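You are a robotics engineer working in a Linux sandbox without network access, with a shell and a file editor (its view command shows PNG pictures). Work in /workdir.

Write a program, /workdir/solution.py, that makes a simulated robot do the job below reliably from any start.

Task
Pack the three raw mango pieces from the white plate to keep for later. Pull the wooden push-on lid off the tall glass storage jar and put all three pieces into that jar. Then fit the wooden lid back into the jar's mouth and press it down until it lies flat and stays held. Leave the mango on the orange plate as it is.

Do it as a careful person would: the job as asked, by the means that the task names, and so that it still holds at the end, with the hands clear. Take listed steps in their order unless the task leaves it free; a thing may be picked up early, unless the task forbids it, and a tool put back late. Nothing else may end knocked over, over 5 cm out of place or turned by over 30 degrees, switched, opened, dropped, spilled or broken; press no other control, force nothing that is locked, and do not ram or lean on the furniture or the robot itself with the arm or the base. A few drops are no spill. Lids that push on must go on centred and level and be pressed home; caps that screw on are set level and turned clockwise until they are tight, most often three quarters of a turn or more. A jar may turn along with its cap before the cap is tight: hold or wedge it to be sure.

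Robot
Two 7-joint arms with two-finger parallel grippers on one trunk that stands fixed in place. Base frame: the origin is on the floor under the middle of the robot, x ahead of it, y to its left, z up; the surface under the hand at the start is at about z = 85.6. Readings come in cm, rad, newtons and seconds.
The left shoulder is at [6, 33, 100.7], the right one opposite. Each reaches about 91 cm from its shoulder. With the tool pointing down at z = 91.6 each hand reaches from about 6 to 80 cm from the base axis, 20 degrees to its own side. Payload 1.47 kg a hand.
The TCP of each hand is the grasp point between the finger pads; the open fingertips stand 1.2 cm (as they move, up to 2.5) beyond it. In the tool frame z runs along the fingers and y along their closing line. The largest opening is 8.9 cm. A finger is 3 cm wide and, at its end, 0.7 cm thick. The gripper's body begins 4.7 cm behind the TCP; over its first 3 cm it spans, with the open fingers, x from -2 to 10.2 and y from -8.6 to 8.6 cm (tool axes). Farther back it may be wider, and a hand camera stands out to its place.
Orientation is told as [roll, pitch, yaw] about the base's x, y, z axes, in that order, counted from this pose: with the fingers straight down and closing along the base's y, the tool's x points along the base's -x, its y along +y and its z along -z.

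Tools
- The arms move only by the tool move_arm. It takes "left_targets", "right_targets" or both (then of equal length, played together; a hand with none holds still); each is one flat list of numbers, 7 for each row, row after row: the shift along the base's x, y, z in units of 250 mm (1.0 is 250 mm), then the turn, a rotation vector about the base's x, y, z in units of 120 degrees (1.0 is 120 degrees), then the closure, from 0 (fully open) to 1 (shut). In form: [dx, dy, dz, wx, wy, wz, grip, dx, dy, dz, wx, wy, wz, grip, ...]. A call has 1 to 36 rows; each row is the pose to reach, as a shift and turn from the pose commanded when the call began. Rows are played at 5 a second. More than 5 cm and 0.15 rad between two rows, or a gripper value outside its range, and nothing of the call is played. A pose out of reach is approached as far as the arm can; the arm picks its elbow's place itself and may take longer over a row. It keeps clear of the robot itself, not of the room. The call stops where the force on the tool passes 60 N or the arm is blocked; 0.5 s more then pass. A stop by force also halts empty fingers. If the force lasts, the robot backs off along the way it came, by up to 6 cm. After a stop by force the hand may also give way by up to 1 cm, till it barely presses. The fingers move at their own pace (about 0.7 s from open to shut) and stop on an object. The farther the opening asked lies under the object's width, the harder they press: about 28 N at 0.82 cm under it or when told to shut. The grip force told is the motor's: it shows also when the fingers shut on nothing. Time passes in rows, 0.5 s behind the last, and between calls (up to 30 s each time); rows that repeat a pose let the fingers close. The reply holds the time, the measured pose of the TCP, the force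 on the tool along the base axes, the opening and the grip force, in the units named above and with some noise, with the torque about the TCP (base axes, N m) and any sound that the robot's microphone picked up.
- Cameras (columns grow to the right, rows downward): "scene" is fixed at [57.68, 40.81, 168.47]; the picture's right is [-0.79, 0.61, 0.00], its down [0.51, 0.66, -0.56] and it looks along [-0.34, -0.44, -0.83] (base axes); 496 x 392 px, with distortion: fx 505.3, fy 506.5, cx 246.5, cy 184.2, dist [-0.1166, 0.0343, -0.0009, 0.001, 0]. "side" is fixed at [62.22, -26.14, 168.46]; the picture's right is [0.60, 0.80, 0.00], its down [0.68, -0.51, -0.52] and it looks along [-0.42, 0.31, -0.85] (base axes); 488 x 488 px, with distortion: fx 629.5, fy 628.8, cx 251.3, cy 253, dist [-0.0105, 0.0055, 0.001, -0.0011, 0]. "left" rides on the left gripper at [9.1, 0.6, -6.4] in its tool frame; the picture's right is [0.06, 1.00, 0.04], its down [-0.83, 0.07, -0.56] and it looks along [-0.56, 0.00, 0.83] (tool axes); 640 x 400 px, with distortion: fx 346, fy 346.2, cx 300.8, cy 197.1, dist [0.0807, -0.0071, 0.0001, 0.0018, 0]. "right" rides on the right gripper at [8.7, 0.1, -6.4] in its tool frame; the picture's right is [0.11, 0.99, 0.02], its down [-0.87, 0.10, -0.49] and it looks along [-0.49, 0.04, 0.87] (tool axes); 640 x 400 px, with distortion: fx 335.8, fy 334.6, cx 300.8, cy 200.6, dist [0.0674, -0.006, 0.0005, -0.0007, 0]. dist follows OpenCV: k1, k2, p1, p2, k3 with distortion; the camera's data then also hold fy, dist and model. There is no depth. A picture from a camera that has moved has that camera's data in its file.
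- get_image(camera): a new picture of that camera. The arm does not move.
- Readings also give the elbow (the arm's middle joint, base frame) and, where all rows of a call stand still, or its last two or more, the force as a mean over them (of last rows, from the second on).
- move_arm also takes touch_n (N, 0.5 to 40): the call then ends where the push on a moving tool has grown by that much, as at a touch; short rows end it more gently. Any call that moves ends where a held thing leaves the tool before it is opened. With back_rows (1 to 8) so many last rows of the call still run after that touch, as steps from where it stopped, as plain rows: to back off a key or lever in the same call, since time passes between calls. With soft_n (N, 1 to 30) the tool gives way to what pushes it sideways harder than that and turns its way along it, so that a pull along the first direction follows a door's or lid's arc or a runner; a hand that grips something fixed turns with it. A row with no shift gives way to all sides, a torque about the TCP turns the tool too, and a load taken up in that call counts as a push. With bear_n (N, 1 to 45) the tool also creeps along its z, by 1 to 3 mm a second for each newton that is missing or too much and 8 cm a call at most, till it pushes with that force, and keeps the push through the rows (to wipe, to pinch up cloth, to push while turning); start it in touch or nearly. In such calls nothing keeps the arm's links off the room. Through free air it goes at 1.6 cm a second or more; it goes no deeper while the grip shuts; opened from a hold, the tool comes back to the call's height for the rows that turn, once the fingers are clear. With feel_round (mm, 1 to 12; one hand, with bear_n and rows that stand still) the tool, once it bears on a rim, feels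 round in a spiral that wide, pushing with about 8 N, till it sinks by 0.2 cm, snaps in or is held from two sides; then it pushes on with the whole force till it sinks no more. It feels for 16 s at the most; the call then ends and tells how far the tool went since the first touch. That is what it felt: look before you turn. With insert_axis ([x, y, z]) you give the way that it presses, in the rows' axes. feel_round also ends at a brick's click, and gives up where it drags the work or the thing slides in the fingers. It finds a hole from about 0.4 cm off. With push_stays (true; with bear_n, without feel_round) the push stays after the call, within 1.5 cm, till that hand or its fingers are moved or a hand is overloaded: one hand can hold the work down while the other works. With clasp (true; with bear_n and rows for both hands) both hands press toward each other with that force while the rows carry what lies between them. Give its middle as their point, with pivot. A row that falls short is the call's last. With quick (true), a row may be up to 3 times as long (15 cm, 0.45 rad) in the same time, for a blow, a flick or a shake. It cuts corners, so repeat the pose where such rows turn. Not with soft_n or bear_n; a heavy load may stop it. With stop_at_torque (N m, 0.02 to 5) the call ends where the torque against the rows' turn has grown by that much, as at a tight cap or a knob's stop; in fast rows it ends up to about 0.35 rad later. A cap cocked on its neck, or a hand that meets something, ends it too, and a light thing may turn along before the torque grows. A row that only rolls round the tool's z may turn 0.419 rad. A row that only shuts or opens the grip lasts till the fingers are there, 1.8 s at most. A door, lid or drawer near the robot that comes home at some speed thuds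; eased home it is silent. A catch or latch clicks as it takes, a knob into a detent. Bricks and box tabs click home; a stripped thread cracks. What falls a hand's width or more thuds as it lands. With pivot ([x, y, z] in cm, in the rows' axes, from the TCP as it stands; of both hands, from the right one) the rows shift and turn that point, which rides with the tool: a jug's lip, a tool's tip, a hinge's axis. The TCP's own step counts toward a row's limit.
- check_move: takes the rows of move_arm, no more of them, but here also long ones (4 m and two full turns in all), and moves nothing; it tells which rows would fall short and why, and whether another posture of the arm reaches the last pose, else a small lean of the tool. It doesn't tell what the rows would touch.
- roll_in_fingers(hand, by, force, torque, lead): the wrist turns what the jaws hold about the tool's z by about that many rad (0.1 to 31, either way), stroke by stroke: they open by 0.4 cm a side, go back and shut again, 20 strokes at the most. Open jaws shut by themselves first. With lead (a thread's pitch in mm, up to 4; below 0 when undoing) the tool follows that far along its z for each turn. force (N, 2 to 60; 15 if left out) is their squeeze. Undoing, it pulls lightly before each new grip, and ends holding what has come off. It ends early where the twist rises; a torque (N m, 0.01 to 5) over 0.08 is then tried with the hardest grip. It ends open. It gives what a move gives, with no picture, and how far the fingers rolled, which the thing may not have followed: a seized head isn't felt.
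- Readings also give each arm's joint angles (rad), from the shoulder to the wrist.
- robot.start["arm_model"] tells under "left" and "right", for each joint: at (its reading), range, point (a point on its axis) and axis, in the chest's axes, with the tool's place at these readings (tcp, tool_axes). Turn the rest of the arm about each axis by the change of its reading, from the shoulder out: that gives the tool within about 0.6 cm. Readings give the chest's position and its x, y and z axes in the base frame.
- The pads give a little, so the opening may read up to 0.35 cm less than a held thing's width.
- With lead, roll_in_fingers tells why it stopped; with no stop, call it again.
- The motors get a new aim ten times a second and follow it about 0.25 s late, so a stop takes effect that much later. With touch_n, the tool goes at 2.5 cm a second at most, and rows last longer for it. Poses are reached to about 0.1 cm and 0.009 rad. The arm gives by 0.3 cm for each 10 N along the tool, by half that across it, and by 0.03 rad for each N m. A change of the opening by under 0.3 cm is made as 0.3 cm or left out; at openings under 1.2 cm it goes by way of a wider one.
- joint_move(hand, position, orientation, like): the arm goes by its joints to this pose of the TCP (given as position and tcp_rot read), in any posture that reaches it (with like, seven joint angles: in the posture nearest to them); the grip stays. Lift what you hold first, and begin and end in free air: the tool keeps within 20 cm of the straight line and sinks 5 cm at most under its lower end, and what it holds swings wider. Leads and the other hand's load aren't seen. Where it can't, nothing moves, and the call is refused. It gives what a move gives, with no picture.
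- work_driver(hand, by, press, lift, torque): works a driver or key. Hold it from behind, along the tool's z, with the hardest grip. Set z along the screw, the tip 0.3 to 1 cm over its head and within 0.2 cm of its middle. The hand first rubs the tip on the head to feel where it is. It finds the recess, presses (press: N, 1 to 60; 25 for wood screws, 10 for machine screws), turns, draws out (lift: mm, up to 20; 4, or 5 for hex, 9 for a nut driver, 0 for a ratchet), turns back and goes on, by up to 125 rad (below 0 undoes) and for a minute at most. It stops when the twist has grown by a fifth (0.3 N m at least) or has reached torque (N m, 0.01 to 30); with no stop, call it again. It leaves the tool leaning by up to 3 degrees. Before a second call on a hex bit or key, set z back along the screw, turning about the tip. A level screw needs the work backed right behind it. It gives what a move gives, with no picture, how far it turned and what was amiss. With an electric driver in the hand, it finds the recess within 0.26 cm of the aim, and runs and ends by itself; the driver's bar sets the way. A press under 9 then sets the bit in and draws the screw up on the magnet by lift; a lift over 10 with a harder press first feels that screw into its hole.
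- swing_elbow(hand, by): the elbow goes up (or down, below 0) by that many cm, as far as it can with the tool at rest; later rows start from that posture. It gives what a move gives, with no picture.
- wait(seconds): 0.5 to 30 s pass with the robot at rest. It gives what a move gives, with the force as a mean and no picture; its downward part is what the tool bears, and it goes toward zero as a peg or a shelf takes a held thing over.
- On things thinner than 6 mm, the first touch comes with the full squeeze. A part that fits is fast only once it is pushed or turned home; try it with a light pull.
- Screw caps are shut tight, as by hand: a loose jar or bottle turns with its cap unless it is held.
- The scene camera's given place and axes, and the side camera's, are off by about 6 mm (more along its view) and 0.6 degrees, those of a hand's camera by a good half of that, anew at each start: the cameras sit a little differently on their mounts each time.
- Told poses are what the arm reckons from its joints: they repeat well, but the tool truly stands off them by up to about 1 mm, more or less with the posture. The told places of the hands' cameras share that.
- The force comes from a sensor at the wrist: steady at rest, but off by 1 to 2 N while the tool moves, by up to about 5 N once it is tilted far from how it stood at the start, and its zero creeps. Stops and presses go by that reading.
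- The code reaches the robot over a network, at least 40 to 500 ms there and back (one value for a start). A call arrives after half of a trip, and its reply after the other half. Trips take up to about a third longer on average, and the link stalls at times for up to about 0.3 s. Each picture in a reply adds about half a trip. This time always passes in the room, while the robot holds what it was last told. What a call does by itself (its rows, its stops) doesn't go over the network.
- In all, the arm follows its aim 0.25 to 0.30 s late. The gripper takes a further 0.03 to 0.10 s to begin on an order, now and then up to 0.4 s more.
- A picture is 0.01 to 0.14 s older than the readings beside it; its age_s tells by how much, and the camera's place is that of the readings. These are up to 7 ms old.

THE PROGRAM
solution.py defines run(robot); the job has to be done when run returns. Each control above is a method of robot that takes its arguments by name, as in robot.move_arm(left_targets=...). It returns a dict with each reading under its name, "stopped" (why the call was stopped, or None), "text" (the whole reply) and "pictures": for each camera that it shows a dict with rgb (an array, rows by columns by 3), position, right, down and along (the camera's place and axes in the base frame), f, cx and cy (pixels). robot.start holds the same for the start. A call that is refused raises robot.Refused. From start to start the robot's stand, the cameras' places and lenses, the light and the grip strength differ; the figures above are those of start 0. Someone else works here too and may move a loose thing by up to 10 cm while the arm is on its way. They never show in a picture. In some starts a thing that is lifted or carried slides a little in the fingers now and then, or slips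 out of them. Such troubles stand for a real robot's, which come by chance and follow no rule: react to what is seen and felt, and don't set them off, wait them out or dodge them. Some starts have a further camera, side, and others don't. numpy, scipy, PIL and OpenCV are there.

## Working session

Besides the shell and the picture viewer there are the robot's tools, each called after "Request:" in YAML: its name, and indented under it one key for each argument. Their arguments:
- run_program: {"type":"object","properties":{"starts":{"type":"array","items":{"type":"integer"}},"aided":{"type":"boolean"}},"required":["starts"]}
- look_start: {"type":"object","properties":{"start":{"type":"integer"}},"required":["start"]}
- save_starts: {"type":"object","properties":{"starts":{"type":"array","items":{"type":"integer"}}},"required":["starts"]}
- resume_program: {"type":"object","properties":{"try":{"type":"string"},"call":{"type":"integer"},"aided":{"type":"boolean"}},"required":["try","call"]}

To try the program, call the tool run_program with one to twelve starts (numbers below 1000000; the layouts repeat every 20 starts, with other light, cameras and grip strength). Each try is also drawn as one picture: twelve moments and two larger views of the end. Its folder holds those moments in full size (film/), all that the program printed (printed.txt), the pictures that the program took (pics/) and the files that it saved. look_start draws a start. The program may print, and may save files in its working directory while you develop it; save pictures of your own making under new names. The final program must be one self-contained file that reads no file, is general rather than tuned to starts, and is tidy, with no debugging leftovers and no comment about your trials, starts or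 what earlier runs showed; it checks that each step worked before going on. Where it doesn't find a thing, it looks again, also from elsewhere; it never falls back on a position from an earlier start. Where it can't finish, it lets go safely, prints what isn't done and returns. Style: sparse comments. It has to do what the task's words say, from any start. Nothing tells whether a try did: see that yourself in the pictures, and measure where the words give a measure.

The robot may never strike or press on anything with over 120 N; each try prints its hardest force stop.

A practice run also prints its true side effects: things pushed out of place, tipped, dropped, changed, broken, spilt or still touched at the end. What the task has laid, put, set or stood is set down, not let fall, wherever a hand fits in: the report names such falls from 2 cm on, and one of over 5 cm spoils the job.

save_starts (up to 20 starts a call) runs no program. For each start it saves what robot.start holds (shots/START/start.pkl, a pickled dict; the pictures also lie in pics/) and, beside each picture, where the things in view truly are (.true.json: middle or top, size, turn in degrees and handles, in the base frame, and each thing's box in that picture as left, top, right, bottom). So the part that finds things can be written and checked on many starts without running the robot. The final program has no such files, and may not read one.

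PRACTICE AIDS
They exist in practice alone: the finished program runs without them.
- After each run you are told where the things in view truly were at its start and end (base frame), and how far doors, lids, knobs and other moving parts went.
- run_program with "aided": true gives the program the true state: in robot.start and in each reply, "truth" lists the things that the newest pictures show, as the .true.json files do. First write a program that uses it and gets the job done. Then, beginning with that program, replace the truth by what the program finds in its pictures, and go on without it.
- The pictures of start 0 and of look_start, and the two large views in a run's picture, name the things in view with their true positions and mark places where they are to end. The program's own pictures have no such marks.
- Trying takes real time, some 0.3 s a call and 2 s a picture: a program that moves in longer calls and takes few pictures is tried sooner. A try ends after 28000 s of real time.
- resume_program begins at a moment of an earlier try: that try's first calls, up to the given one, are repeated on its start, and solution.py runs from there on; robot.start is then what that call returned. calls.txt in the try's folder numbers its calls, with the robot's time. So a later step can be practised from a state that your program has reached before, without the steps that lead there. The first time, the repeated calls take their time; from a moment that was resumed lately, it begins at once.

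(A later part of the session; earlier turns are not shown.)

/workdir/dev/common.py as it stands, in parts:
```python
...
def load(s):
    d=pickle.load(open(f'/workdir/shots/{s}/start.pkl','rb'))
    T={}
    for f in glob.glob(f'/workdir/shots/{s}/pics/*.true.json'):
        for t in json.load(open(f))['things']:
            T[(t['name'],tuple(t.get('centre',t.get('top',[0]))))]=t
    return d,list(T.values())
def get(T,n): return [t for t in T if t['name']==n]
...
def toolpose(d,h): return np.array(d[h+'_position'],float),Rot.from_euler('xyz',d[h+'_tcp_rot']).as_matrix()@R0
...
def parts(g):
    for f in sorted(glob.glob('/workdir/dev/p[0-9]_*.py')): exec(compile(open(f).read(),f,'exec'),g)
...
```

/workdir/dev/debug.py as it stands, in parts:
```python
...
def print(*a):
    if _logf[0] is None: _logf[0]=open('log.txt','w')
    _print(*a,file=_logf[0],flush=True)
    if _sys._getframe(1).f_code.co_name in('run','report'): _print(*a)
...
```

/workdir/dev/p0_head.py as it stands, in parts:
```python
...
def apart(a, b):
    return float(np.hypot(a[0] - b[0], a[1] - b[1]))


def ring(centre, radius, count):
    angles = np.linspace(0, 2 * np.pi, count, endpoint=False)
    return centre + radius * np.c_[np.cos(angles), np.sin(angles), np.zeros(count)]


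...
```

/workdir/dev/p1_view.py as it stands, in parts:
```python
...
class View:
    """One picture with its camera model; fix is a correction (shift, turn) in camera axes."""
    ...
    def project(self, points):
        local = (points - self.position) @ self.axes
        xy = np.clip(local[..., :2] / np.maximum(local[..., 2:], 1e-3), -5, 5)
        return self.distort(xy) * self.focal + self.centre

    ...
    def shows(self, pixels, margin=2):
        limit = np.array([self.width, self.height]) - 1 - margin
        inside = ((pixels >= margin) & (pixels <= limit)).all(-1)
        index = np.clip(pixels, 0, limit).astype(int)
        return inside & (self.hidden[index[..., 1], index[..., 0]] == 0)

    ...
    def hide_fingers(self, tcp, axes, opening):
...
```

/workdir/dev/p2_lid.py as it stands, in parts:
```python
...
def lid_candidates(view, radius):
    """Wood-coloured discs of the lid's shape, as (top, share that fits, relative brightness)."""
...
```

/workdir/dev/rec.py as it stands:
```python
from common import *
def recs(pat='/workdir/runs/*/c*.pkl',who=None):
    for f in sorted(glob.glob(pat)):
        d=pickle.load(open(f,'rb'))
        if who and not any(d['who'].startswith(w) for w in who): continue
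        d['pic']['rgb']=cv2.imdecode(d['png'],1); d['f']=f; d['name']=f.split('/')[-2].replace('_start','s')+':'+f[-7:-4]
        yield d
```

View /tmp/a.png

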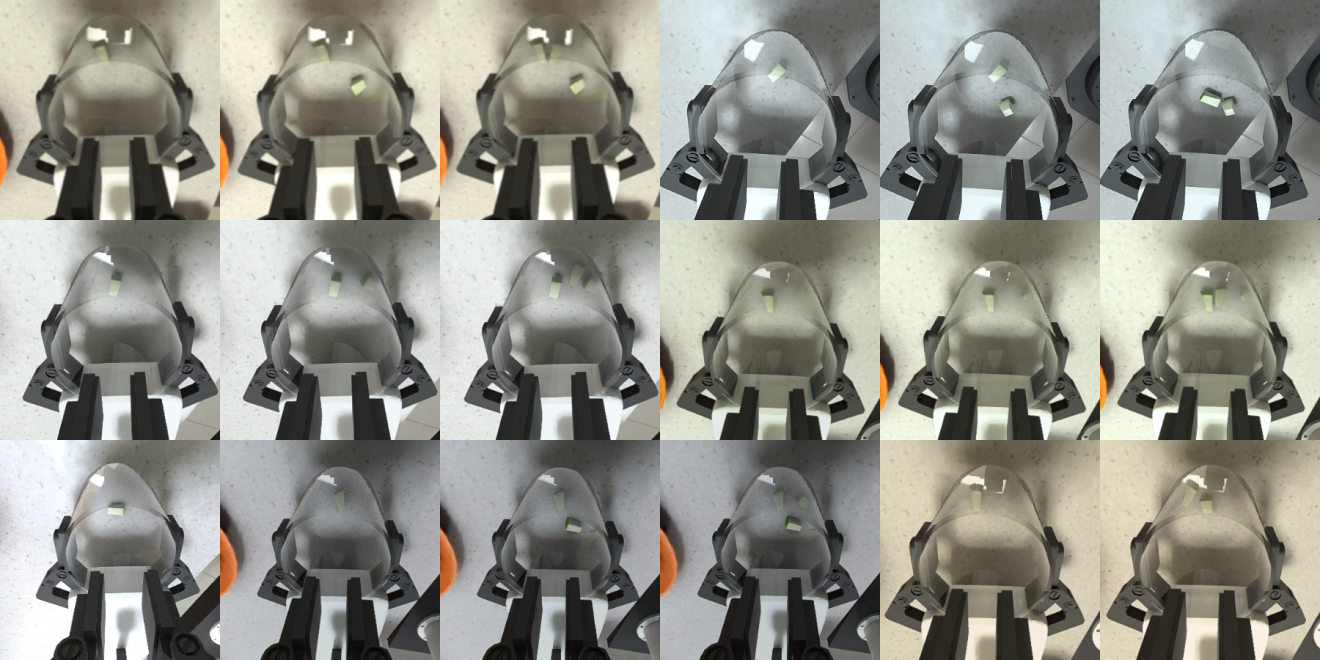

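```bash
cd /workdir/dev && python3 - <<'E'
from rec import *
for d in list(recs(who=['pick_piece']))[::6]: print(d['name'],np.degrees(d['read']['right_tcp_rot']).round(),d['read']['right_position'],d['read']["right joints allow a turn about the tool's z of"],d['read']['right_joint angles'][6])
d,T=load(0); print([j['range'] for j in d['arm_model']['right']['joints']] if 'joints' in d['arm_model']['right'] else d['arm_model']['right'])
E
cat > lg.sh <<'E'
#!/bin/bash
sed 's/<[a-z_]*//; s/, / /g; s/stopped in row [0-9]* (\(right\|left\) hand)://; s/  */ /g' /workdir/runs/$1/log.txt | awk -v a=$2 -v b=$3 '/^[0-9]/{n=$1} n>=a&&n<=b' | cut -c1-190
E
chmod +x lg.sh; ./lg.sh 006_start3 17 51 | grep -v "TRUE lid"; echo; ./lg.sh 006_start3 88 120; grep -h "left the tool" ../runs/*/log.txt | head -3
```

```text
005s11:035 [ -0.   0. 180.] [33.91, -9.48, 93.03] [3.142, -3.84] 0.532
006s1:041 [-0. -0. 90.] [55.25, -17.89, 93.02] [1.222, -4.887] 1.831
006s13:075 [-0. -0. 55.] [32.58, -29.76, 94.41] [1.92, -6.283] 1.96
006s16:109 [ -0.   0. 175.] [50.93, -18.9, 94.4] [2.618, -3.316] 0.394
006s2:049 [ 0.  0. 45.] [32.17, -24.9, 94.32] [1.571, -6.283] 2.396
006s2:147 [  0.  -0. 180.] [33.08, -19.96, 94.41] [3.491, -4.712] 0.374
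006s4:070 [ 0.  0. 90.] [33.52, -20.21, 92.86] [1.92, -6.109] 1.908
006s6:035 [ -0.   0. 180.] [38.42, -16.18, 94.55] [3.491, -3.665] 0.433
006s8:035 [  0.   0. 180.] [34.13, -18.07, 92.62] [3.316, -4.538] 0.45
{'at': [0.57404, -0.14067, 0.0569, 1.46433, 0.00698, 1.81985, -2.50856], 'range': [[-3.05433, 3.05433], [-2.02458, 2.05949], [-3.05433, 3.05433], [-0.05236, 3.15905], [-3.05433, 3.05433], [-1.65806, 3.10669], [-3.05433, 3.05433]], 'point': [[6.0, -33.0, 0.0], [6.0, -33.0, 0.0], [2.55, -35.23, 29.01], [6.74, -32.16, 29.75], [31.96, -13.6, 45.63], [31.96, -13.6, 45.63], [38.09, -9.13, 35.92]], 'axis': [[0.0, 0.0, 1.0], [-0.5431, 0.8397, 0.0], [-0.1178, -0.0762, 0.9901], [-0.5895, 0.8077, -0.008], [0.7821, 0.5733, 0.2444], [-0.5909, 0.8067, -0.0013], [-0.0009, -0.0023, -1.0]], 'slides': [False, False, False, False, False, False, False], 'tcp': [38.07, -9.16, 20.94], 'tool_axes': [[-1.0, 0.0008, 0.0009], [0.0008, 1.0, -0.0023], [-0.0009, -0.0023, -1.0]]}
17 pic right view_of
 -> parking_spot [ 35.03 -34.71 86.81]
18 40.1 grip_lid R [36.36 7.18 105.81] [ 0 0 97] F [0.1 0.2 0.1] w 8.88 0.1 
19 41.8 grip_lid R [36.13 7.41 104.32] [ 0 0 97] F [0.4 0.1 0.3] w 8.88 0.1 
20 pic right grip_lid
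 -> track_lid [36.3 7.14 99.87]
21 42.8 grip_lid R [36.4 7.14 101.57] [ 0 -1 97] F [0.5 0.1 0.0] w 8.88 0.0 
22 44.9 grip_lid R [36.21 7.16 99.7] [ 0 0 97] F [0.5 0.0 0.5] w 8.88 0.1 
23 46.6 grip_lid R [36.28 7.13 99.78] [ 0 0 97] F [0.0 0.0 3.0] w 8.44 28.1 
 -> grip_lid [36.3 7.14 99.87]
24 pic right held_lid_offset
 -> held_lid_offset ([ 0.03 -0.01 0.09] 0.98)
25 49.3 open_jar R [36.3 7.14 103.2] [ 0 0 97] F [0.2 0.2 -0.3] w 8.44 27.6 heard: pop
26 52.7 open_jar R [35.03 -34.63 102.85] [ 0 0 97] F [0.1 0.2 0.3] w 8.44 28.0 
27 54.8 open_jar R [35.1 -34.83 91.78] [ 0 0 97] F [-0.1 0.0 -0.1] w 8.44 27.4 
28 57.6 open_jar R [35.05 -34.75 89.35] [ 0 0 97] F [0.3 0.4 0.2] w 8.44 27.9 TOUCH
29 58.9 open_jar R [35.04 -34.76 89.35] [ 0 0 97] F [0.0 0.3 -0.1] w 8.88 0.0 
30 59.9 open_jar R [34.93 -34.77 95.47] [ 0 0 97] F [0.1 0.2 0.1] w 8.88 0.1 
31 61.4 view_of R [34.18 -21.77 105.98] [ 0 0 97] F [0.1 0.2 0.4] w 8.88 0.1 
32 pic right view_of
 -> find_plate ([ 32.78 -15.96 87. ] 0.95)
 -> pieces_in (([ 28.73 -18.37 88.1 ] 180.00 1.05 0.29) ([ 32.64 -12.71 88.1 ] 180.00 0.65 0.36) ([ 35.68 -19.21 88.1 ] 110.00 1.03 0.22) ([ 49.34 -26.52 88.1 ] 135.00 0.30 0.07) ([56.55 -8.
33 64.6 pick_piece R [32.73 -12.74 98.99] [ 0 0 -180] F [0.0 0.1 0.0] w 3.8 0.0 
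34 65.5 pick_piece R [32.58 -12.71 94.56] [ 0 0 180] F [0.0 0.2 0.3] w 3.8 0.0 
35 pic right pick_piece
 -> pieces_in (([ 28.69 -18.45 88.1 ] 180.00 0.95 0.20) ([ 32.68 -12.23 88.1 ] 255.00 1.38 0.19) ([ 35.64 -19.11 88.1 ] 90.00 0.90 0.16))
36 69.2 pick_piece R [32.72 -12.26 92.25] [ 0 0 75] F [0.0 0.1 0.0] w 3.8 0.0 
37 71.8 pick_piece R [32.69 -12.27 89.85] [ 0 0 75] F [-0.3 0.1 0.9] w 3.8 0.0 TOUCH
38 72.7 pick_piece R [32.7 -12.26 90.27] [ 0 0 75] F [0.0 0.0 -0.1] w 3.8 0.1 
39 73.9 pick_piece R [32.7 -12.25 90.26] [ 0 0 75] F [0.1 0.0 0.0] w 1.79 0.1 
40 75.0 pick_piece R [32.7 -12.25 90.26] [ 0 0 75] F [0.1 -0.1 0.0] w 1.52 0.2 
41 76.0 pick_piece R [32.7 -12.25 90.26] [ 0 0 75] F [0.0 -0.1 0.1] w 1.12 0.0 
42 77.6 pick_piece R [32.7 -12.25 90.26] [ 0 0 75] F [0.1 -0.1 0.1] w 1.0 15.4 
43 79.4 pick_piece R [32.65 -12.22 98.94] [ 0 0 75] F [0.3 0.0 0.5] w 1.0 14.8 
 -> pick_piece True
44 81.6 put_piece_in R [37.46 -2.82 102.92] [ 0 0 97] F [0.0 -0.2 0.5] w 1.0 15.4 
45 82.9 put_piece_in R [36.29 7.12 102.9] [ 0 0 97] F [0.0 -0.1 0.5] w 1.0 15.4 
46 86.5 put_piece_in R [36.25 7.11 95.5] [ 0 0 97] F [-0.2 -0.2 0.1] w 1.0 15.5 
47 87.8 put_piece_in R [36.27 7.11 95.51] [ 0 0 97] F [-0.1 0.0 0.4] w 1.4 0.1 
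48 89.2 put_piece_in R [36.27 7.11 103.85] [ 0 0 97] F [0.0 0.0 -0.2] w 1.4 0.1 
49 pic right put_piece_in
 TRUE raw mango piece [38.0 5.9 87.8] top 88.3 yaw -91.0 tilt 90
50 91.5 put_piece_in R [37.58 -2.66 103.95] [ 0 0 97] F [0.0 -0.4 -0.1] w 1.4 0.1 
 -> put_piece_in True
51 93.1 view_of R [34.28 -22.15 105.93] [ 0 0 97] F [0.0 0.0 0.0] w 1.4 0.2 

88 145.9 put_piece_in R [36.33 7.01 103.79] [ 0 1 97] F [0.2 -0.6 0.3] w 1.6 0.2 
89 pic right put_piece_in
 TRUE raw mango piece [35.2 9.9 87.9] top 88.4 yaw -9.0 tilt 0
 TRUE raw mango piece [37.2 4.0 87.9] top 88.4 yaw 34.0 tilt 0
90 147.3 put_piece_in R [37.5 -2.82 103.9] [ 0 0 97] F [0.0 -0.5 0.5] w 1.6 0.0 
 -> put_piece_in True
91 149.6 grip_lid R [34.98 -34.75 103.94] [ 0 0 97] F [0.1 0.0 0.9] w 8.88 0.1 
92 150.8 grip_lid R [35.08 -34.68 93.91] [ 0 0 97] F [0.2 0.2 0.2] w 8.88 0.1 
93 pic right grip_lid
 TRUE lid [35.1 -34.8 88.1] top 89.3 yaw -112.0 tilt 0
 -> track_lid [ 35.08 -34.79 89.47]
94 151.9 grip_lid R [35.13 -34.78 91.22] [ 0 0 97] F [0.3 -0.3 0.7] w 8.88 0.0 
95 154.0 grip_lid R [35.05 -34.76 89.32] [ 0 0 97] F [0.2 0.1 0.5] w 8.88 0.1 
96 155.2 grip_lid R [35.06 -34.79 89.39] [ 0 0 97] F [0.2 0.0 0.6] w 8.44 27.5 
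 -> grip_lid [ 35.08 -34.79 89.47]
97 156.5 close_jar R [35.09 -34.8 102.79] [ 0 0 97] F [0.4 0.3 0.3] w 8.44 27.9 
98 159.9 close_jar R [36.31 7.08 102.87] [ 0 0 97] F [-0.1 -0.1 0.4] w 8.44 27.8 
99 161.5 close_jar R [36.25 7.15 101.26] [ 0 0 97] F [0.1 -0.1 0.3] w 8.44 27.8 
100 pic right held_lid_offset
 TRUE lid [36.3 7.1 99.9] top 101.2 yaw -112.0 tilt 0
 -> held_lid_offset ([-0.01 -0.03 0.06] 0.89)
101 165.7 close_jar R [36.29 7.17 99.83] [ 0 0 97] F [-0.7 -1.1 1.7] w 8.44 27.7 TOUCH heard: snap
102 166.7 close_jar R [36.31 7.19 99.82] [ 0 0 97] F [-0.1 -0.1 1.0] w 8.88 0.1 
103 167.8 close_jar R [36.23 7.05 104.44] [ 0 0 97] F [0.1 -0.5 0.8] w 8.88 0.0 
104 pic right close_jar
 TRUE lid [36.3 7.1 98.5] top 99.8 yaw -112.0 tilt 0
 -> track_lid [36.34 7.18 99.83]
105 169.5 close_jar R [36.25 7.05 104.4] [ 0 0 97] F [0.0 -0.2 0.7] w 3.0 0.1 
106 174.0 close_jar R [36.3 7.23 102.29] [ 0 0 97] F [1.5 -0.5 2.8] w 3.12 0.1 TOUCH
107 175.4 close_jar R [36.15 7.04 104.34] [ 0 0 97] F [-0.2 0.0 0.6] w 3.0 0.1 
108 176.9 withdraw R [27.44 -6.36 108.25] [ 0 0 97] F [0.1 0.0 0.5] w 3.0 0.0 
109 178.1 release_jar L [36.32 7.63 94.29] [ 132 90 -131] F [-0.6 -1.6 1.0] w 8.88 0.1 j [1.599 -0.963 -1.539 2.789 1.354 0.611 -2.737] 
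110 180.2 release_jar L [35.16 17.04 94.27] [ 140 90 -123] F [-0.8 -1.8 0.9] w 8.88 0.1 j [1.175 -0.838 -1.555 2.836 0.949 0.923 -2.491] 
111 pic left withdraw
 TRUE raw mango piece [39.0 5.8 87.8] top 88.3 yaw -120.0 tilt 90
 TRUE lid [36.4 7.2 98.5] top 99.8 yaw -112.0 tilt 0
 -> track_lid [36.38 7.22 99.83]
112 182.0 withdraw L [35.17 17.04 109.05] [ 143 90 -119] F [-0.7 -1.6 0.9] w 8.88 0.0 j [0.789 -0.995 -0.935 2.808 1.016 0.99 -2.005] 
69 113.6 pick_piece<fill_jar R [52.54, -24.07, 97.06] [   0    0 -180] F [0.0, 0.3, -0.5] w 0.88 0.1 stopped in row 2 (right hand): the held thing left the tool
63 101.4 view_of<survey R [50.54, -20.77, 101.87] [  0   0 145] F [0.3, -0.1, 0.3] w 0.38 0.0 stopped in row 5 (right hand): the held thing left the tool heard: thud
76 117.3 pick_piece<fill_jar R [52.35, -18.26, 98.49] [ 0  0 65] F [0.2, -0.3, 0.2] w 0.45 0.1 stopped in row 2 (right hand): the held thing left the tool
```

```bash
cd /workdir && grep -rhoa "the commanded[^\"\\]\{0,160\}" runs/*/*.txt runs/003_start0/*.pkl runs/004_start0/* 2>/dev/null | sort | uniq -c | sort -rn | head -5; head -5 runs/006_start3/calls.txt | cut -c1-300; grep -h "^2[89] \|^29:" runs/006_start3/calls.txt | cut -c1-400; cd dev; python3 - <<'E'
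from rec import *
print({d['read']['stopped'] for d in recs()})
E
```

```text
      6 the commanded pose now lies on the row's line, as far along as the tool got
      5 the commanded pose now lies on the row's line, as far along as the tool got []
1 3.8 s move_arm
2 6.8 s move_arm
3 11.7 s move_arm
4 14.7 s move_arm
5 17.1 s move_arm
28 57.6 s move_arm
29 58.9 s move_arm
{None, 'stopped in row 5 (right hand): the held thing left the tool; the commanded pose is now the measured one'}
```

```bash
cd /workdir/dev && python3 - <<'E'
from rec import *
parts(globals())
d,T=load(0)
for t in T:
    if 'mango' not in t['name']: print(t['name'],t.get('centre'),t.get('size'),t.get('foot_top_z'))
o=[]
for d in list(recs(who=['view_of<survey','view_of<parking']))[::2]:
    v=View(d['pic'],d['fix']); tcp,ax=toolpose(d['read'],'right'); v.hide_fingers(tcp,ax,d['read']['right_width'])
    L=[t for t in d['truth'] if t['name']=='lid']
    C=lid_candidates(v,4.24)
    s=''
    for top,sh,pa in C:
        s+=f" [{'LID' if L and apart(top,L[0]['centre'])<2 else 'other'} h{top[2]-d['cz']:.1f} s{sh:.2f} p{pa:.2f}]"
    vis=v.shows(v.project(ring(np.array(L[0]['centre']),4.2,20))).mean() if L else 0
    if s or vis>.5: print(d['name'],'vis',vis,s)
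E
```

```text
glass storage jar [39.0, 11.0, 91.3] [8.5, 8.5, 11.4] [85.6, 97.0]
lid [39.0, 11.0, 97.3] [8.5, 8.5, 2.5] [96.1, 98.6]
pickle jar lid [59.6, -14.5, 95.2] [8.1, 8.0, 1.2] [94.6, 95.8]
side plate [38.5, -9.4, 86.6] [20.0, 19.7, 2.0] [85.6, 87.6]
005s15:036 vis 0.6  [LID h2.5 s0.93 p0.67]
005s15:075 vis 0.65  [LID h2.5 s0.96 p0.70]
006s1:058 vis 0  [other h2.5 s0.80 p0.77] [other h2.5 s0.80 p0.76]
006s1:091 vis 0  [other h2.5 s0.80 p0.75] [other h2.5 s0.80 p0.76]
006s13:017 vis 0.0  [other h9.7 s1.00 p0.76]
006s16:032 vis 0  [other h2.2 s1.00 p0.78]
006s16:064 vis 0  [other h2.1 s1.00 p0.50]
006s16:092 vis 0  [other h2.2 s1.00 p0.78]
006s16:120 vis 0  [other h2.3 s0.98 p0.77]
006s16:148 vis 0  [other h2.3 s1.00 p0.76]
006s2:015 vis 0.0  [other h9.2 s0.71 p0.99] [other h9.2 s0.69 p0.99]
006s2:032 vis 0  [other h9.1 s0.71 p0.99] [other h2.4 s0.65 p0.50] [other h9.1 s0.71 p0.99] [other h2.4 s0.65 p0.51]
006s2:060 vis 0  [other h9.1 s0.73 p1.00] [other h9.1 s0.73 p1.00]
006s2:082 vis 0  [other h9.2 s0.65 p1.01] [other h9.2 s0.67 p1.01]
006s2:116 vis 0  [other h9.1 s0.65 p1.00]
006s5:032 vis 0  [other h2.3 s0.67 p0.49] [other h2.1 s0.67 p0.66] [other h2.1 s0.65 p0.48] [other h2.3 s0.67 p0.63]
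006s5:066 vis 0  [other h2.3 s0.67 p0.69] [other h2.2 s0.67 p0.66] [other h2.3 s0.67 p0.73]
006s7:017 vis 0.0  [other h9.7 s1.00 p0.84]
006s7:052 vis 0  [other h9.4 s0.67 p0.88] [other h2.5 s0.98 p0.78]
```

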